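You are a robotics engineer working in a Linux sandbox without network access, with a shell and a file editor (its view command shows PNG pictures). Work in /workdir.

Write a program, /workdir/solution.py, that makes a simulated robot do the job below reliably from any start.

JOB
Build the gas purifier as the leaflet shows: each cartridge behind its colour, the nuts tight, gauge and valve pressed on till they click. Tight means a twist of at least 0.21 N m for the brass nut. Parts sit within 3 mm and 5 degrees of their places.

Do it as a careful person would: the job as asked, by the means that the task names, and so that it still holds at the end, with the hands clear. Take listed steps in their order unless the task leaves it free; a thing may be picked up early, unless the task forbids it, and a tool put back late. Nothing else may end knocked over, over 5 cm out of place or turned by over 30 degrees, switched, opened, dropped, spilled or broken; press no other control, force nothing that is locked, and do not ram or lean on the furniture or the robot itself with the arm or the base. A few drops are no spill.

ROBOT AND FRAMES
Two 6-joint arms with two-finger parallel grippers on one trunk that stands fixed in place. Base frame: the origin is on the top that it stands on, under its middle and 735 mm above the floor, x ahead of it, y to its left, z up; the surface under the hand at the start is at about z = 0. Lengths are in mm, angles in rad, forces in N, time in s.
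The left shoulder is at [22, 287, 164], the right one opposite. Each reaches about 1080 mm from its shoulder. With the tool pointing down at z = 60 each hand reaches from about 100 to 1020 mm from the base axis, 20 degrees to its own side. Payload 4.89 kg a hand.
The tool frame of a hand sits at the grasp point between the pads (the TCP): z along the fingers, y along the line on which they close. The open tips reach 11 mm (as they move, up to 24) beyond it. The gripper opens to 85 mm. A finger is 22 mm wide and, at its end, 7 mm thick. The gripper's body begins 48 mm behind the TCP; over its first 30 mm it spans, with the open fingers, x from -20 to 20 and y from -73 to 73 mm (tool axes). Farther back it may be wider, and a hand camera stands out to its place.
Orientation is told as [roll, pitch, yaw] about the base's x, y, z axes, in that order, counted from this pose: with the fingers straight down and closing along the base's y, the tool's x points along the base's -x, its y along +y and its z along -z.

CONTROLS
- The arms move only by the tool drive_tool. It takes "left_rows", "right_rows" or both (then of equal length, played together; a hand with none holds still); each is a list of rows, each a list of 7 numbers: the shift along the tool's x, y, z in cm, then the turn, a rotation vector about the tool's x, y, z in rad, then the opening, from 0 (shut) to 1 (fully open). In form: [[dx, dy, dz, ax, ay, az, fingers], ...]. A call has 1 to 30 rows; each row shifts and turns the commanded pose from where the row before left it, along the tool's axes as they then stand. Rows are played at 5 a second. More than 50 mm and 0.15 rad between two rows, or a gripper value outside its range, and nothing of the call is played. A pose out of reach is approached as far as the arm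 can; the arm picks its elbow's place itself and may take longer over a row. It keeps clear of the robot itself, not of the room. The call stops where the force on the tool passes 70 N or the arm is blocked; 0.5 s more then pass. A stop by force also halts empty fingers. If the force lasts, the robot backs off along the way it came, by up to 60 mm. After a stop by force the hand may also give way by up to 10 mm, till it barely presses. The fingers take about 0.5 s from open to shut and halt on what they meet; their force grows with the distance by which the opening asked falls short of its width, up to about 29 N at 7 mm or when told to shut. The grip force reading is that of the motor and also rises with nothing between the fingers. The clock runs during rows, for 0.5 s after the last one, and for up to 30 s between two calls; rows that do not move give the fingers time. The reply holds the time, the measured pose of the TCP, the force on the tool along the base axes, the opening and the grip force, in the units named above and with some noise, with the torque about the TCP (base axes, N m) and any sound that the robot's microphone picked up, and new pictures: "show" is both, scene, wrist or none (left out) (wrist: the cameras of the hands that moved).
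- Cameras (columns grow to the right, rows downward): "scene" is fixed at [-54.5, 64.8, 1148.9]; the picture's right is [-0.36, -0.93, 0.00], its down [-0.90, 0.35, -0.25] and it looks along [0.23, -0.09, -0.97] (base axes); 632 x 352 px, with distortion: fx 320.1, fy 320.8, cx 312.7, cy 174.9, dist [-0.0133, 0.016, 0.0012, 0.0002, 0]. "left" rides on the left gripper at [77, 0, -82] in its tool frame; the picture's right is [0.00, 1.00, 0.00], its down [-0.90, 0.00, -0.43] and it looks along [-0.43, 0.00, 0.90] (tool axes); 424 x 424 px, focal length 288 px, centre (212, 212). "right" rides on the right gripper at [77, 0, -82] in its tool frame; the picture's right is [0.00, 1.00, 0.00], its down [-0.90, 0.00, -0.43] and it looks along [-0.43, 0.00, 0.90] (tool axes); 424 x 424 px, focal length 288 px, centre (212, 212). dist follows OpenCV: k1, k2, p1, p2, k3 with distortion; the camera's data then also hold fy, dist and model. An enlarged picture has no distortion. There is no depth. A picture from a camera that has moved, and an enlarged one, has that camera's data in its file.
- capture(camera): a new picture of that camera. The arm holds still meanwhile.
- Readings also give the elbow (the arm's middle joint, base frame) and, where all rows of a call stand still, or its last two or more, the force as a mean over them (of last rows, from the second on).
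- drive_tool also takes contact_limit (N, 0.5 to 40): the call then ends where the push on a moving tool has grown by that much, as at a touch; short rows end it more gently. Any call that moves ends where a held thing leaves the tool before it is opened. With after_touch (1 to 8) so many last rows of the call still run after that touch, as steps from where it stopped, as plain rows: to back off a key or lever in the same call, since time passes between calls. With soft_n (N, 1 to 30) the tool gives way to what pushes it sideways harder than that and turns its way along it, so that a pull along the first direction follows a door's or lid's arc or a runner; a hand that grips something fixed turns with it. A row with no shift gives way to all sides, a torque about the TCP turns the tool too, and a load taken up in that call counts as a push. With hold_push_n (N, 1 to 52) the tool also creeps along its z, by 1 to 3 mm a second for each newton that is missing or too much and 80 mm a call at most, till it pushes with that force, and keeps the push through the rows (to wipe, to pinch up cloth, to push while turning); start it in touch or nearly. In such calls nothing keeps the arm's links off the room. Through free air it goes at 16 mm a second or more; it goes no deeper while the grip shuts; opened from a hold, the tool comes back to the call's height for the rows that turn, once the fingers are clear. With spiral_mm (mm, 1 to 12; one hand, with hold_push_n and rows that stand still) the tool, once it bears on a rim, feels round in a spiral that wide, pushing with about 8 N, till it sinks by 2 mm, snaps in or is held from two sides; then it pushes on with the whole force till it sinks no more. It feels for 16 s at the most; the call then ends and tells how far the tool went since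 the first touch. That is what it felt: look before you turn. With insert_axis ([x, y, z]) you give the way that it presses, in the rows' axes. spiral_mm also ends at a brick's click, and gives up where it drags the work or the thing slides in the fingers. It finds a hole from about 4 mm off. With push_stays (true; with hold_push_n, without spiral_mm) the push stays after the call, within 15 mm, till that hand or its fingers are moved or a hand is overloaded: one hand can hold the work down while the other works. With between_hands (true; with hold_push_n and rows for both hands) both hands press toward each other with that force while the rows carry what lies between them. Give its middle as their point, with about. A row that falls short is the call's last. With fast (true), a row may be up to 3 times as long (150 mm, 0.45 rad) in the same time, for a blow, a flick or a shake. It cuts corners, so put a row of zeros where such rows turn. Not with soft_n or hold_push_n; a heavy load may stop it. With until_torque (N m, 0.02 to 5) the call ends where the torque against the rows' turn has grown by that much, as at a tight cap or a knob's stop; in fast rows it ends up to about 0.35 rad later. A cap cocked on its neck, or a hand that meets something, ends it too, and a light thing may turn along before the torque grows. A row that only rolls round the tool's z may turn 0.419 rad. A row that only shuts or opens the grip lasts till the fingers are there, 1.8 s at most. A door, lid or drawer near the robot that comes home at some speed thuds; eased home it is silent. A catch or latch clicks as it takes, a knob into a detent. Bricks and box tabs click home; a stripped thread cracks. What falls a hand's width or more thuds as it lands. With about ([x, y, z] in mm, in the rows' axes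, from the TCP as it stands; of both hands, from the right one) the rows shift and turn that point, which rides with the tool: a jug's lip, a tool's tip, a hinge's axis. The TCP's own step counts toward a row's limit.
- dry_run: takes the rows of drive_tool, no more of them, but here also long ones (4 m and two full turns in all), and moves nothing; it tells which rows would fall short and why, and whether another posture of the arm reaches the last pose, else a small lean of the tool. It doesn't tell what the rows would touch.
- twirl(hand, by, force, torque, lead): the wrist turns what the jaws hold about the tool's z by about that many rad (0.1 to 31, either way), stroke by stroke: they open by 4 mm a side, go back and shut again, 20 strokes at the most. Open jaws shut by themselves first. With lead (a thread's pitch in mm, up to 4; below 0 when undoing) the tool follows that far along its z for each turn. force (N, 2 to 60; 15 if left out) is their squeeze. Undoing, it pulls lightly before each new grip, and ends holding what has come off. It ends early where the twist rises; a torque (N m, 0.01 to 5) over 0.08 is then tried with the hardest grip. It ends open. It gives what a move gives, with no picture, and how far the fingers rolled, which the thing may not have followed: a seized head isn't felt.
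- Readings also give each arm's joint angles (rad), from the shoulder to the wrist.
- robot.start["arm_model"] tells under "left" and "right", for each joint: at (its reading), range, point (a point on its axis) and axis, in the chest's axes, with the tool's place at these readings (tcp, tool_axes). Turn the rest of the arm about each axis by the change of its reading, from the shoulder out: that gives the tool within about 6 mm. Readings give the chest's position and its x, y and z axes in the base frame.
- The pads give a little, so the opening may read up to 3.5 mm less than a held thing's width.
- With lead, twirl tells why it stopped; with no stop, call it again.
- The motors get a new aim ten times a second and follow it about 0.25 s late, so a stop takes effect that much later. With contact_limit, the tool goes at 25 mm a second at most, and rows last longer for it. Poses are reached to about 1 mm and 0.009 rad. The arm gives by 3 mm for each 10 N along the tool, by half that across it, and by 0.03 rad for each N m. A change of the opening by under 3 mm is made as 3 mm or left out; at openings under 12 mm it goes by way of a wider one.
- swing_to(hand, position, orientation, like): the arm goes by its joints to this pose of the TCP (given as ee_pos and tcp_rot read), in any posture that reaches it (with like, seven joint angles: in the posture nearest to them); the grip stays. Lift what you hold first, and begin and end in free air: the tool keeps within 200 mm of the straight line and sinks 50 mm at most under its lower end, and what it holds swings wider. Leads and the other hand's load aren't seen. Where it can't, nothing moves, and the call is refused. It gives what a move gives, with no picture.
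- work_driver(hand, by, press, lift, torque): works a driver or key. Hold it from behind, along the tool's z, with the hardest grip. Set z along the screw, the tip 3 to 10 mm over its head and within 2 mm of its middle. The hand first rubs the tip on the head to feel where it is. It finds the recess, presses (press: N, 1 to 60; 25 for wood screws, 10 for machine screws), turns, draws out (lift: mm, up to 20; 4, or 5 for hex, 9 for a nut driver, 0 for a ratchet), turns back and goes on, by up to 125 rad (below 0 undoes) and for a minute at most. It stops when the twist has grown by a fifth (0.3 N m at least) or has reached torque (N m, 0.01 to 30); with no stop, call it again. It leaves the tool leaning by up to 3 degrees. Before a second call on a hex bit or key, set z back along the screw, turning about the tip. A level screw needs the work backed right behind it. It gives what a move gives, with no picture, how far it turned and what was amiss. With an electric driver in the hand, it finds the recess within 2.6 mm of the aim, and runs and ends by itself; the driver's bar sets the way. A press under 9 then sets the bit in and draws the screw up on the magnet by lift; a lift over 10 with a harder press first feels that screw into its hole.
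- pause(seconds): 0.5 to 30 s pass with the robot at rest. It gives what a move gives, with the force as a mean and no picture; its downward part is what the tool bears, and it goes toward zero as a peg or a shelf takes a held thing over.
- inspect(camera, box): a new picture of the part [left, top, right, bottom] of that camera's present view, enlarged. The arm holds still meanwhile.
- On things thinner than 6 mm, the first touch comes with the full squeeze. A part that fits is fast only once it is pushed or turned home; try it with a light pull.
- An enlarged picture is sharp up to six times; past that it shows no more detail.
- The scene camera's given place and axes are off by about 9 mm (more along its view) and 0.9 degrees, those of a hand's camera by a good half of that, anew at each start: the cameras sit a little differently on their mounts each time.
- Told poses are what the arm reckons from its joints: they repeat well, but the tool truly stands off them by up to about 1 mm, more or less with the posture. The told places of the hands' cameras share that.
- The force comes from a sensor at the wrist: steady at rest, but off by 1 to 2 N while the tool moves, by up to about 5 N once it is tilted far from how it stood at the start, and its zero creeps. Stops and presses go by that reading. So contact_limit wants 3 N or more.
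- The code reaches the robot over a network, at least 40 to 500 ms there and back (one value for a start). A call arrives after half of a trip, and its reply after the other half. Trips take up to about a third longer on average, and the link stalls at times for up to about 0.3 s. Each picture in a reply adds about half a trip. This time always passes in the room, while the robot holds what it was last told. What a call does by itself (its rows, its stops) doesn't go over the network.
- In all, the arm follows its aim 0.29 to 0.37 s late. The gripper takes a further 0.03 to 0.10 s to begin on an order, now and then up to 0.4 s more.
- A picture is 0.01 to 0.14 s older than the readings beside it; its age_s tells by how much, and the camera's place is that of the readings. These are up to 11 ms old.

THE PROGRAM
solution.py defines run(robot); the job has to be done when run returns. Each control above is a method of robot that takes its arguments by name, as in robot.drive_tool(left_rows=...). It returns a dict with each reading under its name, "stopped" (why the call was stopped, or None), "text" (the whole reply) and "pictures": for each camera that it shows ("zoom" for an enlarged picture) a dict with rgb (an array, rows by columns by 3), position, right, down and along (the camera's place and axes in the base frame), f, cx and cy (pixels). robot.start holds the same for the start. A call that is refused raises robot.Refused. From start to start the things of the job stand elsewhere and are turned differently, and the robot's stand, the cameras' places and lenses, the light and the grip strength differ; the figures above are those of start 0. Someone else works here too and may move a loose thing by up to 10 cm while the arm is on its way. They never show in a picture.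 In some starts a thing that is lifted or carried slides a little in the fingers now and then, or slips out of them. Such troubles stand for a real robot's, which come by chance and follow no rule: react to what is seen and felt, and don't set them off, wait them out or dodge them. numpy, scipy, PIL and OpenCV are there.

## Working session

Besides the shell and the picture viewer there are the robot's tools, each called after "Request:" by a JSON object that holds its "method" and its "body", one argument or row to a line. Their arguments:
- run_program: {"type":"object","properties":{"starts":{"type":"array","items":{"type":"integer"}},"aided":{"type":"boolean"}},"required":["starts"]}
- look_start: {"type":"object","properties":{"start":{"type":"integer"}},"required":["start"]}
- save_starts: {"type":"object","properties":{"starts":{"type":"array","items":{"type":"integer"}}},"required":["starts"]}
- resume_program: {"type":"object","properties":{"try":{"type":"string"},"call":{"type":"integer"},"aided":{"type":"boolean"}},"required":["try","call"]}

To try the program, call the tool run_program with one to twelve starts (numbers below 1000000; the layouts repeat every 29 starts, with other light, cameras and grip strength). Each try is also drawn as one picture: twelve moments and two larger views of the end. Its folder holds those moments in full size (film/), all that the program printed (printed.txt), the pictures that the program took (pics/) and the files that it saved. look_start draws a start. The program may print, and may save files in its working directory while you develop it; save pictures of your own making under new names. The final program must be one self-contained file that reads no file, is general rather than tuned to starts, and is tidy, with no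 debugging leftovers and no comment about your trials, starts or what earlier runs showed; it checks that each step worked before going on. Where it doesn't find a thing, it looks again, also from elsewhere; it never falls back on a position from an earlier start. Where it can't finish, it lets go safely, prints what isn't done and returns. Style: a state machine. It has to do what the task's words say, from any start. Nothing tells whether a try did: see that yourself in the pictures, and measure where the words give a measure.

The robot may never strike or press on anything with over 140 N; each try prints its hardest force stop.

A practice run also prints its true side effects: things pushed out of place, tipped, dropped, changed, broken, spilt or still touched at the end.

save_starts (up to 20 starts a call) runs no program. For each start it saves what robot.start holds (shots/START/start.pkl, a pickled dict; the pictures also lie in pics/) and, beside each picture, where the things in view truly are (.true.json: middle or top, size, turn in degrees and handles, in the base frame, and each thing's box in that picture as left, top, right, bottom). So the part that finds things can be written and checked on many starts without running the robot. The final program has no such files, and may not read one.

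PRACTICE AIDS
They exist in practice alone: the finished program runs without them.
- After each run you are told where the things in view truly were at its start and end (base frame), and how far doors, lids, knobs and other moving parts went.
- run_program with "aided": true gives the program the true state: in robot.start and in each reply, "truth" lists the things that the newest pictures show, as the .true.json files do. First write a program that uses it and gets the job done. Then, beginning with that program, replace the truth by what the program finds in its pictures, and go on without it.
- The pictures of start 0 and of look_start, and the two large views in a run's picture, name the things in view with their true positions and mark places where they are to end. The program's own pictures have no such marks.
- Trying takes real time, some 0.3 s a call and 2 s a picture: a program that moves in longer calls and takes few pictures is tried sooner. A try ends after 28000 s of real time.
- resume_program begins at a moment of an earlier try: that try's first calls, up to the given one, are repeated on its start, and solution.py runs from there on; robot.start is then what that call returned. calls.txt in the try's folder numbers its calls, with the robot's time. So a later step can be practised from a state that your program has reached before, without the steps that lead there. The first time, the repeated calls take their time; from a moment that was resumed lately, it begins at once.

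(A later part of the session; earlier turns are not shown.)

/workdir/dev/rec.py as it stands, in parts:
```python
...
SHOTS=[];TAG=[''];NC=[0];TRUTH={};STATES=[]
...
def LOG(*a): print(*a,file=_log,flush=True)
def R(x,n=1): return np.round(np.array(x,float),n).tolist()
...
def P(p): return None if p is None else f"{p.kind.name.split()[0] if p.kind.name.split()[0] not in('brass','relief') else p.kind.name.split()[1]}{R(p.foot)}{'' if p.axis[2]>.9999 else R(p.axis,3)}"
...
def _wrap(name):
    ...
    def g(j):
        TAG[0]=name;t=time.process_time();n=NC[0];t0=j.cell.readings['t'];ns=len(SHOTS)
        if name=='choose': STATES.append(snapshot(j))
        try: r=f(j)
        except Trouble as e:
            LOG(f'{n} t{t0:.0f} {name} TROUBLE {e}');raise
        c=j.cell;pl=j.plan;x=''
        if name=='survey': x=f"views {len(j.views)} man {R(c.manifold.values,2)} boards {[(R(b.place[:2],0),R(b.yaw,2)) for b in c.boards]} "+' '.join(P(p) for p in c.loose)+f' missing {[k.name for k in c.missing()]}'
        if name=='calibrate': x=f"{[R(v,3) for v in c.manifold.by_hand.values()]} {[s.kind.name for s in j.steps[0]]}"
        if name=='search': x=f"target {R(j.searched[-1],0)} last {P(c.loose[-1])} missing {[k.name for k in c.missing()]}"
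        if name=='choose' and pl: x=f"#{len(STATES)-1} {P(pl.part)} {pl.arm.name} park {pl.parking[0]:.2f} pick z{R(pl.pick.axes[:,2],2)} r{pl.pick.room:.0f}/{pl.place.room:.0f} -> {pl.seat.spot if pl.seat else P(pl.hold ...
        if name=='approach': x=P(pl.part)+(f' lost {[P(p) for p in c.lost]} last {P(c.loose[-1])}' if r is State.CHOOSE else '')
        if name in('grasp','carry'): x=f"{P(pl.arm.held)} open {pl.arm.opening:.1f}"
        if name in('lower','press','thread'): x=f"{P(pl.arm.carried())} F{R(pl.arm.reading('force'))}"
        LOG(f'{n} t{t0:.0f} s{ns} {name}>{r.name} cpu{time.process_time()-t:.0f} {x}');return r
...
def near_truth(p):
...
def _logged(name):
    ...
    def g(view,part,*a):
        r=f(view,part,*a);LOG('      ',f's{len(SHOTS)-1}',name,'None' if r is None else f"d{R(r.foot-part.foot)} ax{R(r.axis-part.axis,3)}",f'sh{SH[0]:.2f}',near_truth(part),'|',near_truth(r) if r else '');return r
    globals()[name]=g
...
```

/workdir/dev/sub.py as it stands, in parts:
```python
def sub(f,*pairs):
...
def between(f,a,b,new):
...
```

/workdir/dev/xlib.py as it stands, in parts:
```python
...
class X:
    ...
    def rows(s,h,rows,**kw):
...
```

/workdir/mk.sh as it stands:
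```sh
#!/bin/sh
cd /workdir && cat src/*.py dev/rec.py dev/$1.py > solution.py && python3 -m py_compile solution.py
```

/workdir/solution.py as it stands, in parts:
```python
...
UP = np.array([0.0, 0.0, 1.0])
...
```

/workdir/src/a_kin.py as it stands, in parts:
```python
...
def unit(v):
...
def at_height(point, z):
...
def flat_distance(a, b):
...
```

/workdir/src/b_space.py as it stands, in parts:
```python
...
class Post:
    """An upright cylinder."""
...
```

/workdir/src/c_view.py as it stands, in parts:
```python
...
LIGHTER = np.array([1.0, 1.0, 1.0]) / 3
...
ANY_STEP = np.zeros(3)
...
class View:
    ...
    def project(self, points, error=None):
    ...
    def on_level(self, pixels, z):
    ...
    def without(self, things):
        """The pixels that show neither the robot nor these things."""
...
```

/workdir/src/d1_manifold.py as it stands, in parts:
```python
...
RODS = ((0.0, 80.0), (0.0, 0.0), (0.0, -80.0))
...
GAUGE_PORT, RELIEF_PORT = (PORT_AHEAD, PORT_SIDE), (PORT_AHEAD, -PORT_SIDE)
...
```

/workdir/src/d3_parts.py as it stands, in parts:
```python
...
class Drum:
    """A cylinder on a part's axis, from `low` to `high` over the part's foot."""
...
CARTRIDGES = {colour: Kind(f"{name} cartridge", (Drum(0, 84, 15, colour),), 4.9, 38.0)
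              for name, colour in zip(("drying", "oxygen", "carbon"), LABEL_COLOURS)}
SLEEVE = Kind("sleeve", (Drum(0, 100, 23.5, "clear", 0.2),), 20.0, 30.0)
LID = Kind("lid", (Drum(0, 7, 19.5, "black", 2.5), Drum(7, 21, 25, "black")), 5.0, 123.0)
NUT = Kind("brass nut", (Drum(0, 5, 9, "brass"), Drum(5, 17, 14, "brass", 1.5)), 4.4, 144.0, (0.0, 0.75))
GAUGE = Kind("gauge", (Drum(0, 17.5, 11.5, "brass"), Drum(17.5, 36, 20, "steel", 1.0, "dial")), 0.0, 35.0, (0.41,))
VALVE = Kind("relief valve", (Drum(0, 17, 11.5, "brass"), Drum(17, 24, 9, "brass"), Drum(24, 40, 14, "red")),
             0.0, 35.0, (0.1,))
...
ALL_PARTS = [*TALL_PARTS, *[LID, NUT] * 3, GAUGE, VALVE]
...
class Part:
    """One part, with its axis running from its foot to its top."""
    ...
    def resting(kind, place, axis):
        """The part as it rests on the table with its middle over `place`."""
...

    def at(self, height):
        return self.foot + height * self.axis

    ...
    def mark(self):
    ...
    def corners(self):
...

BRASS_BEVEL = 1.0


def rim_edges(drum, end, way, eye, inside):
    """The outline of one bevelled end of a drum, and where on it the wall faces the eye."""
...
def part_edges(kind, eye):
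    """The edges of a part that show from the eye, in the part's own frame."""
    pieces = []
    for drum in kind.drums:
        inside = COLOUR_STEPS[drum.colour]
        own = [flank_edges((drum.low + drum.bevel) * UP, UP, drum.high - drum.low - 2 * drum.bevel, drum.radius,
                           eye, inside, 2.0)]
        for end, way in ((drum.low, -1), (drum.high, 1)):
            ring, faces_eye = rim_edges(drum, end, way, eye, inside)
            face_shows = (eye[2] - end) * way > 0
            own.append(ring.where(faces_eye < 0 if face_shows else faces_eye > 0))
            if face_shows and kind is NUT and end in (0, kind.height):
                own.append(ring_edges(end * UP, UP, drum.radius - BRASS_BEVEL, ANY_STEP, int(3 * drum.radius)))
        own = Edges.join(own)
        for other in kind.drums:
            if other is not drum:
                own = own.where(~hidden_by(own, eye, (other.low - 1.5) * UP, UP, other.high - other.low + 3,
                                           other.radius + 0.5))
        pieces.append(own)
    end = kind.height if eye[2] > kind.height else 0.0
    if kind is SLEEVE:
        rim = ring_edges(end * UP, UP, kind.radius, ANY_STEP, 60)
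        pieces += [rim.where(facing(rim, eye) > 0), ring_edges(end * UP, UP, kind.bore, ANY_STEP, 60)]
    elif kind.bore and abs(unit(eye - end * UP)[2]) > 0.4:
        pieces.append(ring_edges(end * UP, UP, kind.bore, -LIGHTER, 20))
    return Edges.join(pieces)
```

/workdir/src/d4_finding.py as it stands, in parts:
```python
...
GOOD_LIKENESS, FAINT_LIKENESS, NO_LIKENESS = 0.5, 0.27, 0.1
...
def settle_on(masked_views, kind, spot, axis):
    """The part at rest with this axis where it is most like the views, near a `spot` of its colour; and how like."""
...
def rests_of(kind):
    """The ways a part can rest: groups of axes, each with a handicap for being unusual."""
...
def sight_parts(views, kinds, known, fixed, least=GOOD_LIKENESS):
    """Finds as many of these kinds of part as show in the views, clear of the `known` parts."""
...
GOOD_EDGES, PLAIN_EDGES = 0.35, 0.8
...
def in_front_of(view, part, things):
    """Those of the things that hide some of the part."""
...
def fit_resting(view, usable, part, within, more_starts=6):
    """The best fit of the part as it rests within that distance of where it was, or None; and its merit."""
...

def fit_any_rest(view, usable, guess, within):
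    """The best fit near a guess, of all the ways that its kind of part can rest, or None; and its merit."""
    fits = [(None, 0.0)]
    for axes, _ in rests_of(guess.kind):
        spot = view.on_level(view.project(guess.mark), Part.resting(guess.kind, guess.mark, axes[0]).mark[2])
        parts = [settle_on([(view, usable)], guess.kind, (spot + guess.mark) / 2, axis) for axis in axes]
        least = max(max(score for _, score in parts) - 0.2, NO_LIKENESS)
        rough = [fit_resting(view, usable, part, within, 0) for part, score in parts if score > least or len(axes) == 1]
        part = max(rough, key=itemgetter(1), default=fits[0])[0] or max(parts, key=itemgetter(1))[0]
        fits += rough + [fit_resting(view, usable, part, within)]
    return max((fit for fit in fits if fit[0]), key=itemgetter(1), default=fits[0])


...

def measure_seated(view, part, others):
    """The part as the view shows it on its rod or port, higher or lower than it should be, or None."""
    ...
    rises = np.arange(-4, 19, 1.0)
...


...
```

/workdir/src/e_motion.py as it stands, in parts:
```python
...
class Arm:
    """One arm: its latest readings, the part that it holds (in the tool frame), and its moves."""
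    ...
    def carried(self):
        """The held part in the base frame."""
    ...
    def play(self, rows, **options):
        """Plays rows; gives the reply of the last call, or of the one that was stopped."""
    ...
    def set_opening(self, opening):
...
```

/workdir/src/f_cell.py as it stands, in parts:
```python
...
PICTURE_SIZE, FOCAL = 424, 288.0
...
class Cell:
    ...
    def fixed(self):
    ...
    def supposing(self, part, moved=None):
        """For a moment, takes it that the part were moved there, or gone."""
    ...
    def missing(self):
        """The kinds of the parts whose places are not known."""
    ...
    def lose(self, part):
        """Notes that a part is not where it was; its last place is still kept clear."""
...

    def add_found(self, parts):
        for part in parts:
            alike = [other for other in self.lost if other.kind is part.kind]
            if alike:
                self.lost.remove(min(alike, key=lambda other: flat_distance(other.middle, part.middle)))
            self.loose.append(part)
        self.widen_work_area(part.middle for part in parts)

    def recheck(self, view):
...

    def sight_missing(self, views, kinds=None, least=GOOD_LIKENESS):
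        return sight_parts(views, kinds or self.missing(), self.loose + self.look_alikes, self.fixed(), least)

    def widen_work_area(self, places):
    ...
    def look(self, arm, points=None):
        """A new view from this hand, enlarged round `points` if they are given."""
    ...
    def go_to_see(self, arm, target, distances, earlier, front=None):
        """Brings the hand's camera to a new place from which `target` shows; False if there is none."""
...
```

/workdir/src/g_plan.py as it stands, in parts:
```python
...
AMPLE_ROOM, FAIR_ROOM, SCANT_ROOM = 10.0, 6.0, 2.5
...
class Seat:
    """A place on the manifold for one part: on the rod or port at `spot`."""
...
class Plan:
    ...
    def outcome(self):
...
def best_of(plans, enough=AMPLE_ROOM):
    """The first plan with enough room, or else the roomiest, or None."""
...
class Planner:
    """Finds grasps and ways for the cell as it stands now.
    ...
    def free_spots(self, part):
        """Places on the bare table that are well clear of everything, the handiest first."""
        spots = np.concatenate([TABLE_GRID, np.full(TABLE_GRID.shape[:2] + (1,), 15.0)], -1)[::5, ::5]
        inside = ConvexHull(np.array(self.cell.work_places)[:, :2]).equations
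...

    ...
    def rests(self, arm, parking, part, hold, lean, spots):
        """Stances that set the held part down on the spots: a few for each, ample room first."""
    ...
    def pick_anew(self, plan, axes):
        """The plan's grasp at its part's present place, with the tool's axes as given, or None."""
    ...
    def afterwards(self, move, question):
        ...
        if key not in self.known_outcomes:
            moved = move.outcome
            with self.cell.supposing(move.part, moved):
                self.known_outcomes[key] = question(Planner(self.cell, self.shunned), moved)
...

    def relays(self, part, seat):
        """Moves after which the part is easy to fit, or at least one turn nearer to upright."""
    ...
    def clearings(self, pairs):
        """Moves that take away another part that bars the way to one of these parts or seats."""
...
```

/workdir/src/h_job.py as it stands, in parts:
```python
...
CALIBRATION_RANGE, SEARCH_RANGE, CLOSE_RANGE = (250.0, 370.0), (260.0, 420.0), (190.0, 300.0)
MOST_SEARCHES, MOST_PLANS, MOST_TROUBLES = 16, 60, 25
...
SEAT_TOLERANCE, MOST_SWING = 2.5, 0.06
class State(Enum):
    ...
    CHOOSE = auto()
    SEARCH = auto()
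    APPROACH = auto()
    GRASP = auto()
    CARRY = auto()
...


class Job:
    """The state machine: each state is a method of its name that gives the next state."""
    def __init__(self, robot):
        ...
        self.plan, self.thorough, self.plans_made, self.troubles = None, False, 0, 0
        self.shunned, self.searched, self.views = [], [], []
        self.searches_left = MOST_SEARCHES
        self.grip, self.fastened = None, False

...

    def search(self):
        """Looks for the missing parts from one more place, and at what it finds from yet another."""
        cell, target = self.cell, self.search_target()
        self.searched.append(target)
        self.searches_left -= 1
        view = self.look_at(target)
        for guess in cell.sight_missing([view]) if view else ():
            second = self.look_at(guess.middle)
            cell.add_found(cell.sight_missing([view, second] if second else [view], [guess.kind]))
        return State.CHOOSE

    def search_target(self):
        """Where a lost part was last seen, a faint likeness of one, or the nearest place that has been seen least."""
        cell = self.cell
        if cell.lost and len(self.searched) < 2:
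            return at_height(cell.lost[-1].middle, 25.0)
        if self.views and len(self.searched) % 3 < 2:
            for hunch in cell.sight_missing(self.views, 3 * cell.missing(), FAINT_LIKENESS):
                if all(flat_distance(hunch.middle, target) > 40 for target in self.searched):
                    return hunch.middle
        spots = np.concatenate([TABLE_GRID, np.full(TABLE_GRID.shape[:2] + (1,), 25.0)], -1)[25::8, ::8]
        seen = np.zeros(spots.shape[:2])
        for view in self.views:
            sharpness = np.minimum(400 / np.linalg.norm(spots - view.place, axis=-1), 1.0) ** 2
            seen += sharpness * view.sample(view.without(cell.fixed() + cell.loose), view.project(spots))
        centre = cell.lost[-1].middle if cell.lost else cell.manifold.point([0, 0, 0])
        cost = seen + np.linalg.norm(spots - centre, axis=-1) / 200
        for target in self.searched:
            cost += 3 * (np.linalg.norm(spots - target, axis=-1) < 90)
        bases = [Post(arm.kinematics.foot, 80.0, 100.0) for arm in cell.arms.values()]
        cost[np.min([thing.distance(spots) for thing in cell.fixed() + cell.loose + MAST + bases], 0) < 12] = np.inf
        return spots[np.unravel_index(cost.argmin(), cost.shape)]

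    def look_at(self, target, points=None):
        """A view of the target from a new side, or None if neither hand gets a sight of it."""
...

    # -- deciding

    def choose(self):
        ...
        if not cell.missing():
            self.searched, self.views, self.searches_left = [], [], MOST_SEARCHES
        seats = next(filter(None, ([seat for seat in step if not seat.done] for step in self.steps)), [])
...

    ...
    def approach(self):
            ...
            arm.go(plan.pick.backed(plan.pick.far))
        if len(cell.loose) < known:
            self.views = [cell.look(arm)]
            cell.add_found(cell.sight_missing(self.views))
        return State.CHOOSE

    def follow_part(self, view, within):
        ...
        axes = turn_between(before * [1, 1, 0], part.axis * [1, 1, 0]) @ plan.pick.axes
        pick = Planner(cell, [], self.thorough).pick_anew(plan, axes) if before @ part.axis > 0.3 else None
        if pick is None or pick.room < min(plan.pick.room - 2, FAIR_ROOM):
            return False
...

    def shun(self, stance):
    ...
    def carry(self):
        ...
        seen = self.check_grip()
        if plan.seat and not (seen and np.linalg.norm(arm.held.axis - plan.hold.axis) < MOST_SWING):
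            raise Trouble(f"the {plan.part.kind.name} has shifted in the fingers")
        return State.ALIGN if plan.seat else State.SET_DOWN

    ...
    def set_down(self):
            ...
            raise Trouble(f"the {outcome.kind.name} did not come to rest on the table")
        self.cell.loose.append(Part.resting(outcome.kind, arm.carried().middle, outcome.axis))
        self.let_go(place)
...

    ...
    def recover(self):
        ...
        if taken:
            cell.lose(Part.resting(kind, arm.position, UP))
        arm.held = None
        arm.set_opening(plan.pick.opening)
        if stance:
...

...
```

```bash
cd /workdir && cat > /tmp/p.py <<'EOF'
exec(open('dev/sub.py').read())
sub('src/d3_parts.py',
('''BRASS_BEVEL = 1.0


''',''),
('drum.radius - BRASS_BEVEL, ANY_STEP, int(3 * drum.radius)','drum.radius - drum.bevel, ANY_STEP, int(6 * drum.radius)'),
('Drum(5, 17, 14, "brass", 1.5)), 4.4,','Drum(5, 17, 14, "brass")), 5.0,'),
('kind.bore, -LIGHTER, 20)','kind.bore, ANY_STEP if kind is NUT else -LIGHTER, 20)'),
('''    def at(self, height):
        return self.foot''','''    def settled(self):
        """The part as it comes to rest when it is let go like this."""
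        pitch = min(self.kind.pitches, key=lambda slope: abs(np.sin(slope) - self.axis[2]))
        lying = np.cos(pitch) * unit(self.axis * [1, 1, 0]) + np.sin(pitch) * UP
        return Part.resting(self.kind, self.middle, lying if self.lying else np.sign(self.axis[2]) * UP)

    def at(self, height):
        return self.foot'''))
between('src/d4_finding.py','def fit_any_rest','def measure_seated','''def fit_each_rest(view, usable, guess):
    """For each way that the part can rest, the best fit near the guess, or None, and its merit."""
    for axes, _ in rests_of(guess.kind):
        spot = view.on_level(view.project(guess.mark), Part.resting(guess.kind, guess.mark, axes[0]).mark[2])
        parts = [settle_on([(view, usable)], guess.kind, (spot + guess.mark) / 2, axis) for axis in axes]
        likeliest, most = max(parts, key=itemgetter(1))
        fits = [fit_resting(view, usable, part, 8, 0) for part, score in parts if score >= most - 0.2]
        fits.append(fit_resting(view, usable, max(fits, key=itemgetter(1))[0] or likeliest, 8))
        yield max((fit for fit in fits if fit[0]), key=itemgetter(1), default=(None, 0.0))


def identify(views, guess, others):
    """The part near the guess as two of these close views agree that it rests, or None."""
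    sightings = [fit_each_rest(view, view.without(in_front_of(view, guess, others)), guess) for view in views]
    best, best_merit = None, 0.0
    for fits in zip(*sightings):
        fits = sorted((fit for fit in fits if fit[0]), key=itemgetter(1), reverse=True)
        merits = [merit for part, merit in fits if np.linalg.norm(part.middle - fits[0][0].middle) < 7]
        if len(merits) > 1 and sum(merits) > best_merit:
            best, best_merit = fits[0][0], sum(merits)
    return best


def measure_resting(view, part, others, within):
    """The part as a view from near by shows it within that distance of where it was, or None.

    An enlarged view also tells if it rests in another way than was thought."""
    usable = view.without(in_front_of(view, part, others))
    found, merit = fit_resting(view, usable, part, within)
    if found and merit < PLAIN_EDGES and view.focal > 1.5 * FOCAL:
        return max([(found, 1.3 * merit), *fit_each_rest(view, usable, part)], key=itemgetter(1))[0]
    return found


''')
sub('src/g_plan.py',('moved = move.outcome\n','moved = move.outcome.settled()\n'))
sub('src/f_cell.py',('''    def sight_missing(self, views, kinds=None, least=GOOD_LIKENESS):
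        return sight_parts(views, kinds or self.missing(), self.loose + self.look_alikes, self.fixed(), least)
''','''    def sight_missing(self, views, dismissed, least):
        return sight_parts(views, self.missing(), self.loose + self.look_alikes + dismissed, self.fixed(), least)
'''),
('''    def add_found(self, parts):
        for part in parts:
            alike = [other for other in self.lost if other.kind is part.kind]
            if alike:
                self.lost.remove(min(alike, key=lambda other: flat_distance(other.middle, part.middle)))
            self.loose.append(part)
        self.widen_work_area(part.middle for part in parts)
''','''    def add_found(self, part):
        alike = [other for other in self.lost if other.kind is part.kind]
        if alike:
            self.lost.remove(min(alike, key=lambda other: flat_distance(other.middle, part.middle)))
        self.loose.append(part)
        self.widen_work_area([part.middle])
'''))
between('src/h_job.py','    def search(self):','        spots = np.concatenate','''    def search(self):
        """Looks for the missing parts from one more place. What was no such part is passed over for a while."""
        cell, target = self.cell, self.search_target()
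        self.searched.append(target)
        self.searches_left -= 1
        view = self.look_at(target, SEARCH_RANGE, self.views)
        dismissed = [guess for guess, search in self.dismissed if search > len(self.searched) - 6]
        self.guesses = cell.sight_missing([view], dismissed, GOOD_LIKENESS) if view else []
        if self.views and not self.guesses and len(self.searched) > 1:
            self.guesses = cell.sight_missing(self.views, dismissed, FAINT_LIKENESS)
        return State.EXAMINE if self.guesses else State.CHOOSE

    def examine(self):
        """Looks closely, from two or three sides, whether a likeness is the missing part and how it rests."""
        cell, guess, views, part = self.cell, self.guesses.pop(0), [], None
        extent = Post(guess.middle, np.hypot(guess.kind.radius, guess.kind.height / 2), guess.kind.height)
        with cell.supposing(None, guess):
            while not part and len(views) < 3 and self.look_at(guess.middle, CLOSE_RANGE, views, extent.corners()):
                part = identify(views, guess, cell.fixed() + cell.loose) if len(views) > 1 else None
        if part:
            cell.add_found(part)
        else:
            self.dismissed.append((guess, len(self.searched)))
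        return State.EXAMINE if self.guesses else State.CHOOSE

    def search_target(self):
        """Where a lost part was last seen, or else the nearest place that has been seen least."""
        cell = self.cell
        if cell.lost and len(self.searched) < 2:
            return at_height(cell.lost[-1].middle, 25.0)
''')
between('src/h_job.py','    def look_at(self','    # -- deciding','''    def look_at(self, target, distances, views, points=None):
        """Adds to the views one of the target from a new side, and gives it; None if neither hand gets a sight."""
        for hand in ("right", "left"):
            arm = self.cell.arms[hand]
            if self.cell.go_to_see(arm, target, distances, views):
                views.append(self.cell.look(arm, points))
                return views[-1]
        return None

''')
sub('src/h_job.py',
('    SEARCH = auto()\n','    SEARCH = auto()\n    EXAMINE = auto()\n'),
('''        self.shunned, self.searched, self.views = [], [], []
''','''        self.shunned, self.views = [], []
        self.searched, self.guesses, self.dismissed = [], [], []
'''),
('self.searched, self.views, self.searches_left = [], [], MOST_SEARCHES','self.searched, self.dismissed, self.views, self.searches_left = [], [], [], MOST_SEARCHES'),
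('''        if len(cell.loose) < known:
            self.views = [cell.look(arm)]
            cell.add_found(cell.sight_missing(self.views))
''','''        if len(cell.loose) < known:
            self.views, self.searches_left = [], self.searches_left + 2
'''),
('''        pick = Planner(cell, [], self.thorough).pick_anew(plan, axes) if before @ part.axis > 0.3 else None
''','''        same_rest = before @ part.axis > 0.3 and abs(before[2] - part.axis[2]) < 0.05
        pick = Planner(cell, [], self.thorough).pick_anew(plan, axes) if same_rest else None
'''),
('''        if plan.seat and not (seen and np.linalg.norm(arm.held.axis - plan.hold.axis) < MOST_SWING):
''','''        if not seen:
            self.shun(plan.place)
        if plan.seat and not (seen and np.linalg.norm(arm.held.axis - plan.hold.axis) < MOST_SWING):
'''),
('Part.resting(outcome.kind, arm.carried().middle, outcome.axis))','Part.resting(outcome.kind, arm.carried().middle, outcome.axis).settled())'),
('''            cell.lose(Part.resting(kind, arm.position, UP))
''','''            cell.lose(Part.resting(kind, arm.position, UP))
            self.views, self.searches_left = [], self.searches_left + 2
'''))
sub('dev/rec.py',('''last {P(c.loose[-1])} missing {[k.name for k in c.missing()]}"
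        if name=='calibrate\'''','''XX''') if 0 else ('''        if name=='search': x=f"target {R(j.searched[-1],0)} last {P(c.loose[-1])} missing {[k.name for k in c.missing()]}"''',
'''        if name=='search': x=f"target {R(j.searched[-1],0)} guesses {[P(g) for g in j.guesses]} missing {[k.name for k in c.missing()]}"
        if name=='examine': x=f"found {P(c.loose[-1])} {near_truth(c.loose[-1])}" if len(c.loose)>nl else f'dismissed {P(j.dismissed[-1][0])} {near_truth(j.dismissed[-1][0])}\''''),
("ns=len(SHOTS)\n","ns=len(SHOTS);nl=len(j.cell.loose)\n"),
("(f' lost {[P(p) for p in c.lost]} last {P(c.loose[-1])}' if","(f' lost {[P(p) for p in c.lost]}' if"),
("f'sh{SH[0]:.2f}',near","f'sh{SH[0]:.2f}',near") )
EOF
python3 /tmp/p.py; cat > dev/dropmany.py <<'EOF'
# dev only: never fits anything; lets go of each part on its way to the seat, and finds it again
_rng=np.random.default_rng();D=dict(n=0,kind=None,armed=True,gone=[]);MOST_TROUBLES=999;MOST_PLANS=999;MOST_SEARCHES=10
POOL=[GAUGE]*3+[VALVE,NUT,NUT,LID,LID,SLEEVE,SLEEVE]+list(CARTRIDGES.values())[:2]
_follow=Arm.follow
def _df(arm,legs):
    if TAG[0]=='carry' and arm.held and arm.asked_opening==0 and D['job'].plan.seat and D['armed']:
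        name=arm.held.kind.name.split()[-1];D['armed']=False;D['n']+=1;D['dropped']=True
        def p(rows,**o):
            del arm.play
            k=int(_rng.integers(0,max(len(rows)-2,1)));rows=[list(r) for r in rows[:k+3]]
            for r in rows[k:]: r[6]=min(1.,(2*arm.held.kind.radius+14)/85)
            arm.asked_opening=1;arm.play(rows);arm.asked_opening=0
            LOG('   DROP',name,k,R(arm.position));return arm.set_opening(0)
        arm.play=p
    return _follow(arm,legs)
Arm.follow=_df
_choose=Job.choose
def tr(j):
    T=TRUTH.get('last') or []
    return [(t['name'].split()[-1],t['centre'],t.get('tilt')) for t in T if 'centre' in t and t.get('tilt') is not None and any(k.name.split()[-1] in t['name'] for k in ALL_PARTS) and not any(np.linalg.norm(p.middle-t['centre'])<9 for p in j.cell.fitted+j.cell.loose)]
def _dc(j):
    D['job']=j;c=j.cell
    if j.steps is None or (c.missing() and j.searches_left>0): return _choose(j)
    if c.missing():
        print('NOT FOUND',[k.name for k in c.missing()]);LOG('NOT FOUND',[k.name for k in c.missing()])
        for k in c.missing(): ALL_PARTS.remove(k)
        c.lost=[]
    if D.pop('dropped',False): D['part']=c.loose[-1] if c.loose[-1].kind is D['kind'] else None;D['fresh']=False;D['n_plans']=0
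    while True:
        if D.get('part') is None:
            if D['n']>=NDROP or c.readings['t']>2200: return State.WITHDRAW
            D['kind']=POOL[_rng.integers(len(POOL))];L=[p for p in c.loose if p.kind is D['kind'] and not any(flat_distance(p.middle,g)<15 for g in D['gone'])]
            if not L: D['n']+=.1;continue
            D['part']=L[_rng.integers(len(L))];D['fresh']=True;D['n_plans']=0
        if D['part'] not in c.loose: D['part']=next((p for p in c.loose[::-1] if p.kind is D['kind']),None)
        if D['part'] is None: continue
        part=D['part'];spot={GAUGE:GAUGE_PORT,VALVE:RELIEF_PORT}.get(part.kind) or RODS[_rng.integers(3)];seat=Seat(part.kind,spot)
        j.steps=[[seat]];ONLY[0]=part;r=_choose(j);D['n_plans']+=1
        if r is State.WITHDRAW or D['n_plans']>8:
            print('NO PLAN',P(part));LOG('NO PLAN',P(part),len(STATES)-1);D['gone'].append(part.middle);D['part']=None;continue
        if j.plan.seat and not D['fresh'] and not D.get('counted'): print('ok',part.kind.name.split()[-1],end='; ');LOG('RECOVERED');D['part']=None;continue
        D['armed']=True;return r
ONLY=[None];NDROP=12
def _np(self,seats):
    pairs=[(ONLY[0],seats[0])];plan=best_of(self.fits(*pairs[0]))
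    if plan is None or plan.pick.room<AMPLE_ROOM:
        move=best_of(self.relays(*pairs[0]))
        if move and (plan is None or move.room>plan.room+4): return move
    return plan or best_of(self.clearings(pairs))
Planner.next_plan=_np
Job.choose=_dc
def _ver(j):
    j.cell.lose(Part.resting(j.plan.part.kind,j.plan.place.position,UP));return State.CHOOSE
Job.verify=_ver
_search=Job.search
def _ds(j):
    r=_search(j);LOG('      truth',tr(j));return r
Job.search=_ds
_print=print
def print(*a,**k):
    if 'slipped' not in str(a[0]): _print(*a,**k)
EOF
./mk.sh dropmany
```

```text
(no output)
```

Request:
{"method": "run_program", "body": {
  "starts": [0,1,5,12,14,21],
  "aided": true
}}

```text
start 0: the program ran to its end; ended at 1774 s after 857 calls; force stops 0; side effects: gp nut1 was dropped, not set down; gp drying was dropped, not set down; gp gauge was dropped, not set down; gp valve was dropped, not set down; picture: runs/032_start0/film.png
truly, at the start (base frame, mm): drying cartridge middle [266.0, 184.0, 42.0], turned -132.0 degrees; column sleeve middle [516.0, 293.0, 50.0], turned 25.0 degrees; column lid middle [433.0, -536.0, 11.0], turned 67.0 degrees; oxygen cartridge middle [121.0, 237.0, 42.0], turned -73.0 degrees; column sleeve middle [77.0, 89.0, 50.0], turned -27.0 degrees; column lid middle [277.0, -545.0, 11.0], turned 103.0 degrees; carbon cartridge middle [182.0, 70.0, 42.0], turned -54.0 degrees; column sleeve middle [340.0, 82.0, 50.0], turned -40.0 degrees; column lid middle [49.0, -283.0, 11.0], turned -49.0 degrees; brass nut middle [237.0, -331.0, 9.0], turned 163.0 degrees; brass nut middle [219.0, -415.0, 9.0], turned -115.0 degrees; pressure gauge middle [410.0, -311.0, 18.0], turned 53.0 degrees; relief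 valve middle [296.0, -439.0, 14.0], turned -75.0 degrees; purifier leaflet middle [593.0, -102.0, 133.0], turned -90.0 degrees; pellet case middle [620.0, -520.0, 9.0], turned -8.0 degrees
truly, at the end (base frame, mm): drying cartridge middle [420.0, -320.0, 42.0], turned 57.0 degrees; column sleeve middle [516.0, 293.0, 50.0], turned 25.0 degrees; column lid middle [461.0, -419.0, 11.0], turned -18.0 degrees; oxygen cartridge middle [260.0, 220.0, 42.0], turned 49.0 degrees; column sleeve middle [77.0, 89.0, 50.0], turned -27.0 degrees; column lid middle [341.0, -400.0, 11.0], turned 109.0 degrees; carbon cartridge middle [182.0, 70.0, 42.0], turned -54.0 degrees; column sleeve middle [380.0, 179.0, 50.0], turned -54.0 degrees; column lid middle [49.0, -283.0, 11.0], turned -49.0 degrees; brass nut middle [144.0, -283.0, 9.0], turned -87.0 degrees; brass nut middle [360.0, -240.0, 9.0], turned -139.0 degrees; brass nut middle [219.0, -415.0, 9.0], turned -115.0 degrees; pressure gauge middle [488.0, -176.0, 18.0], turned 128.0 degrees; relief valve middle [264.0, -143.0, 44.0], turned -64.0 degrees
truly, parts that move: brown sample box lid flap turns from 90 (shut) to 0 (open) degrees: 0 at the start, 0 to 0 on the way, 0 at the end
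ok nut; NOT FOUND ['relief valve']
ok nut; ok lid; ok cartridge; ok gauge; ok gauge; ok gauge; ok cartridge; ok lid; ok cartridge; ok gauge; Not done: gauge.

start 1: the program ran to its end; ended at 1409 s after 709 calls; force stops 1, the hardest at 70 N; side effects: gp gauge on the floor; gp valve was dropped, not set down; gp sleeve0 was dropped, not set down; gp gauge was dropped, not set down; gp sleeve1 was dropped, not set down; gp drying was dropped, not set down; picture: runs/032_start1/film.png
truly, at the start (base frame, mm): column sleeve middle [405.0, -104.0, 50.0], turned -95.0 degrees; column lid middle [127.0, -64.0, 11.0], turned 28.0 degrees; oxygen cartridge middle [333.0, 501.0, 42.0], turned 77.0 degrees; column sleeve middle [525.0, 332.0, 50.0], turned -111.0 degrees; column lid middle [264.0, -376.0, 11.0], turned 81.0 degrees; carbon cartridge middle [353.0, 241.0, 42.0], turned -98.0 degrees; column sleeve middle [170.0, 199.0, 50.0], turned 58.0 degrees; column lid middle [142.0, -157.0, 11.0], turned 178.0 degrees; brass nut middle [270.0, -184.0, 9.0], turned 167.0 degrees; brass nut middle [301.0, -277.0, 9.0], turned -60.0 degrees; brass nut middle [156.0, -294.0, 9.0], turned -80.0 degrees; pressure gauge middle [334.0, -194.0, 18.0], turned -154.0 degrees; relief valve middle [461.0, -259.0, 14.0], turned 92.0 degrees; purifier leaflet middle [580.0, 5.0, 133.0], turned -88.0 degrees; strontium ball middle [580.0, 725.0, 27.0], turned 180.0 degrees; strontium ball middle [652.0, 725.0, 27.0], turned 180.0 degrees
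truly, at the end (base frame, mm): drying cartridge middle [321.0, 339.0, 42.0], turned -86.0 degrees; column sleeve middle [460.0, -319.0, 50.0], turned -148.0 degrees; column lid middle [127.0, -64.0, 11.0], turned 28.0 degrees; oxygen cartridge middle [401.0, 339.0, 42.0], turned 147.0 degrees; column sleeve middle [486.0, 296.0, 50.0], turned -122.0 degrees; column lid middle [262.0, -377.0, 11.0], turned 77.0 degrees; carbon cartridge middle [353.0, 241.0, 42.0], turned -98.0 degrees; column sleeve middle [288.0, 149.0, 80.0], turned 5.0 degrees; column lid middle [138.0, -173.0, 11.0], turned 176.0 degrees; brass nut middle [269.0, -184.0, 9.0], turned 161.0 degrees; brass nut middle [341.0, -280.0, 9.0], turned -165.0 degrees; brass nut middle [156.0, -294.0, 9.0], turned -80.0 degrees; relief valve middle [400.0, -180.0, 20.0], turned -14.0 degrees
ok lid; ok cartridge; NOT FOUND ['gauge']
NOT FOUND ['sleeve']
ok nut; ok sleeve; ok nut; ok sleeve; ok valve; ok sleeve; set_down: the left arm did not reach its aim: stopped in row 3 (left hand): the force on the tool passed its limit at 70 N (the readings are from after the stop); the commanded pose is now the measured one
ok cartridge; ok valve; Not done: relief valve.

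start 5: the program ran to its end; ended at 1663 s after 751 calls; force stops 0; side effects: gp sleeve0 was dropped, not set down; gp nut2 was dropped, not set down; gp oxygen was dropped, not set down; gp drying was dropped, not set down; gp valve was dropped, not set down; picture: runs/032_start5/film.png
truly, at the start (base frame, mm): drying cartridge middle [187.0, 90.0, 42.0], turned 63.0 degrees; column sleeve middle [439.0, 57.0, 50.0], turned -168.0 degrees; column lid middle [322.0, -414.0, 11.0], turned 16.0 degrees; oxygen cartridge middle [282.0, 256.0, 42.0], turned 107.0 degrees; column sleeve middle [401.0, 180.0, 50.0], turned -8.0 degrees; column lid middle [427.0, -40.0, 11.0], turned 121.0 degrees; carbon cartridge middle [286.0, 137.0, 42.0], turned -70.0 degrees; column sleeve middle [160.0, 287.0, 50.0], turned 17.0 degrees; column lid middle [192.0, -342.0, 11.0], turned 12.0 degrees; brass nut middle [339.0, -300.0, 9.0], turned -84.0 degrees; brass nut middle [192.0, -257.0, 9.0], turned -63.0 degrees; pressure gauge middle [447.0, -254.0, 18.0], turned 165.0 degrees; relief valve middle [507.0, -271.0, 20.0], turned -64.0 degrees; purifier leaflet middle [605.0, -22.0, 133.0], turned -91.0 degrees
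truly, at the end (base frame, mm): 
truly, parts that move: brown sample box lid flap turns from 90 (shut) to 0 (open) degrees: 0 at the start, 0 to 0 on the way, 0 at the end; brown sample box right lid wing turns from 90 (shut) to 0 (open) degrees: 0 at the start, 0 to 0 on the way, 0 at the end
NOT FOUND ['gauge']
ok valve; ok nut; ok sleeve; NOT FOUND ['lid']
ok lid; ok lid; ok lid; ok lid; NO PLAN oxygen[419.6, 23.7, 15.0][0.5, 0.866, 0.0]
ok cartridge; NO PLAN drying[47.9, 306.1, 15.0][0.981, 0.196, 0.0]
Not done: drying cartridge.

start 12: the program ran to its end; ended at 1767 s after 742 calls; force stops 0; side effects: gp gauge was dropped, not set down; gp drying was dropped, not set down; gp oxygen was dropped, not set down; gp nut0 was dropped, not set down; picture: runs/032_start12/film.png
truly, at the start (base frame, mm): drying cartridge middle [122.0, 209.0, 42.0], turned -53.0 degrees; column sleeve middle [186.0, -26.0, 50.0], turned 101.0 degrees; column lid middle [75.0, -118.0, 11.0], turned -104.0 degrees; oxygen cartridge middle [251.0, 311.0, 42.0], turned -51.0 degrees; column sleeve middle [319.0, 307.0, 50.0], turned 172.0 degrees; column lid middle [287.0, -502.0, 11.0], turned 80.0 degrees; carbon cartridge middle [298.0, 189.0, 42.0], turned -143.0 degrees; column sleeve middle [100.0, 133.0, 50.0], turned -160.0 degrees; column lid middle [409.0, -70.0, 11.0], turned -76.0 degrees; brass nut middle [218.0, -255.0, 9.0], turned -32.0 degrees; brass nut middle [181.0, -372.0, 9.0], turned -94.0 degrees; brass nut middle [299.0, -413.0, 9.0], turned 41.0 degrees; pressure gauge middle [312.0, -259.0, 18.0], turned -53.0 degrees; relief valve middle [379.0, -338.0, 20.0], turned -68.0 degrees; purifier leaflet middle [583.0, -62.0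, 133.0], turned -84.0 degrees
truly, at the end (base frame, mm): drying cartridge middle [231.0, 101.0, 42.0], turned -109.0 degrees; column sleeve middle [171.0, -103.0, 23.0], turned -26.0 degrees; column lid middle [53.0, -126.0, 11.0], turned -126.0 degrees; oxygen cartridge middle [380.0, 140.0, 42.0], turned 45.0 degrees; column sleeve middle [319.0, 307.0, 50.0], turned 172.0 degrees; column lid middle [386.0, -212.0, 11.0], turned -24.0 degrees; carbon cartridge middle [297.0, 190.0, 42.0], turned -143.0 degrees; column sleeve middle [76.0, -49.0, 24.0], turned 123.0 degrees; column lid middle [463.0, -59.0, 11.0], turned -27.0 degrees; brass nut middle [364.0, -121.0, 9.0], turned 73.0 degrees; brass nut middle [181.0, -372.0, 9.0], turned -94.0 degrees; brass nut middle [427.0, -408.0, 9.0], turned -6.0 degrees; pressure gauge middle [338.0, -529.0, 20.0], turned -106.0 degrees; relief valve middle [375.0, -331.0, 20.0], turned -73.0 degrees
truly, parts that move: brown sample box lid flap turns from 90 (shut) to 0 (open) degrees: 0 at the start, 0 to 0 on the way, 0 at the end; brown sample box right lid wing turns from 90 (shut) to 0 (open) degrees: 0 at the start, 0 to 0 on the way, 0 at the end
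ok lid; NO PLAN sleeve[150.0, -149.1, 23.5][0.428, 0.904, 0.0]
grasp: the hand met something on its way to the lid
ok lid; ok nut; NO PLAN sleeve[32.5, -75.9, 23.5][0.842, 0.539, 0.0]
ok lid; NOT FOUND ['gauge']
grasp: the fingers did not shut on the brass nut
grasp: the fingers did not shut on the brass nut
NO PLAN nut[425.8, -407.9, 17.0][0.0, 0.0, -1.0]
ok nut; ok cartridge; ok nut; ok lid; ok cartridge; Not done: oxygen cartridge.

start 14: the program ran to its end; ended at 2153 s after 1071 calls; force stops 0; side effects: gp drying was dropped, not set down; gp oxygen was dropped, not set down; gp gauge was dropped, not set down; gp sleeve1 was dropped, not set down; gp nut2 was dropped, not set down; picture: runs/032_start14/film.png
truly, at the start (base frame, mm): drying cartridge middle [210.0, 194.0, 42.0], turned -105.0 degrees; column sleeve middle [85.0, 184.0, 50.0], turned 148.0 degrees; column lid middle [251.0, -525.0, 11.0], turned 82.0 degrees; column sleeve middle [316.0, 206.0, 50.0], turned 27.0 degrees; column lid middle [457.0, -431.0, 11.0], turned -48.0 degrees; carbon cartridge middle [166.0, 8.0, 42.0], turned -76.0 degrees; column sleeve middle [103.0, -59.0, 50.0], turned -11.0 degrees; column lid middle [236.0, -312.0, 11.0], turned 95.0 degrees; brass nut middle [94.0, -227.0, 9.0], turned -63.0 degrees; brass nut middle [173.0, -278.0, 9.0], turned -170.0 degrees; brass nut middle [172.0, -385.0, 9.0], turned -101.0 degrees; pressure gauge middle [361.0, -311.0, 18.0], turned -83.0 degrees; relief valve middle [376.0, -405.0, 14.0], turned 94.0 degrees; purifier leaflet middle [540.0, -36.0, 133.0], turned -90.0 degrees; pellet case middle [620.0, -470.0, 9.0], turned -8.0 degrees; box leaflet middle [930.0, -261.0, 133.0],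 turned 0.0 degrees
truly, at the end (base frame, mm): drying cartridge middle [505.0, 631.0, 15.0], turned -123.0 degrees; column sleeve middle [79.0, 141.0, 50.0], turned -172.0 degrees; column lid middle [403.0, -330.0, 11.0], turned 90.0 degrees; oxygen cartridge middle [279.0, 199.0, 42.0], turned 56.0 degrees; column sleeve middle [190.0, 364.0, 24.0], turned -54.0 degrees; column lid middle [480.0, -440.0, 25.0], turned 90.0 degrees; carbon cartridge middle [166.0, 8.0, 42.0], turned -76.0 degrees; column sleeve middle [103.0, -59.0, 50.0], turned -11.0 degrees; column lid middle [236.0, -312.0, 11.0], turned 95.0 degrees; brass nut middle [92.0, -227.0, 9.0], turned -65.0 degrees; brass nut middle [173.0, -278.0, 9.0], turned -170.0 degrees; brass nut middle [343.0, -312.0, 9.0], turned -15.0 degrees; pressure gauge middle [140.0, -160.0, 17.0], turned 56.0 degrees; relief valve middle [148.0, -312.0, 14.0], turned 71.0 degrees
ok cartridge; NO PLAN gauge[153.8, -168.3, 11.4][-0.794, 0.459, 0.399]
NO PLAN valve[360.1, -320.4, 11.5][0.995, 0.0, 0.1]
ok nut; NO PLAN sleeve[149.2, 335.9, 23.5][0.808, 0.589, 0.0]
NO PLAN lid[470.1, -439.3, 25.0][1.0, 0.0, 0.0]
ok nut; NOT FOUND ['drying cartridge']
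ok cartridge; ok sleeve; ok nut; ok lid; ok sleeve; Not done: sleeve.

start 21: the program ran to its end; ended at 1786 s after 733 calls; force stops 0; side effects: gp valve was dropped, not set down; gp drying was dropped, not set down; gp nut1 was dropped, not set down; gp gauge was dropped, not set down; gp nut2 was dropped, not set down; gp sleeve0 was dropped, not set down; picture: runs/032_start21/film.png
truly, at the start (base frame, mm): drying cartridge middle [304.0, 373.0, 42.0], turned -94.0 degrees; column sleeve middle [422.0, 249.0, 50.0], turned 162.0 degrees; column lid middle [147.0, -256.0, 11.0], turned 165.0 degrees; oxygen cartridge middle [296.0, 597.0, 42.0], turned -112.0 degrees; column sleeve middle [164.0, 234.0, 50.0], turned 15.0 degrees; column lid middle [147.0, 106.0, 11.0], turned -86.0 degrees; carbon cartridge middle [212.0, 352.0, 42.0], turned -105.0 degrees; column sleeve middle [374.0, 449.0, 50.0], turned 150.0 degrees; column lid middle [357.0, -320.0, 11.0], turned -48.0 degrees; brass nut middle [161.0, -24.0, 9.0], turned -115.0 degrees; brass nut middle [339.0, -77.0, 9.0], turned 5.0 degrees; brass nut middle [202.0, -106.0, 9.0], turned -52.0 degrees; pressure gauge middle [293.0, -141.0, 18.0], turned -78.0 degrees; relief valve middle [405.0, -63.0, 20.0], turned -117.0 degrees; purifier leaflet middle [585.0, 158.0, 133.0], turned -86.0 degrees; pellet case middle [620.0, -270.0, 9.0], turned -8.0 degrees
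truly, at the end (base frame, mm): drying cartridge middle [420.0, 140.0, 42.0], turned -42.0 degrees; column sleeve middle [376.0, 219.0, 50.0], turned 179.0 degrees; column lid middle [155.0, -261.0, 11.0], turned 164.0 degrees; oxygen cartridge middle [480.0, -160.0, 42.0], turned -18.0 degrees; column sleeve middle [164.0, 234.0, 50.0], turned 15.0 degrees; column lid middle [183.0, 95.0, 11.0], turned -82.0 degrees; carbon cartridge middle [339.0, 361.0, 42.0], turned -107.0 degrees; column sleeve middle [374.0, 449.0, 50.0], turned 150.0 degrees; column lid middle [357.0, -320.0, 11.0], turned -48.0 degrees; brass nut middle [161.0, -24.0, 9.0], turned -115.0 degrees; brass nut middle [326.0, -46.0, 9.0], turned -67.0 degrees; brass nut middle [286.0, -62.0, 9.0], turned -162.0 degrees; pressure gauge middle [282.0, -199.0, 20.0], turned -119.0 degrees; relief valve middle [361.0, -159.0, 20.0], turned -18.0 degrees
truly, parts that move: brown sample box lid flap turns from 90 (shut) to 0 (open) degrees: 0 at the start, 0 to 0 on the way, 0 at the end
NOT FOUND ['gauge']
ok cartridge; ok sleeve; ok lid; ok cartridge; ok nut; ok cartridge; ok nut; ok lid; ok nut; ok sleeve; ok valve; Not done: relief valve.
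```

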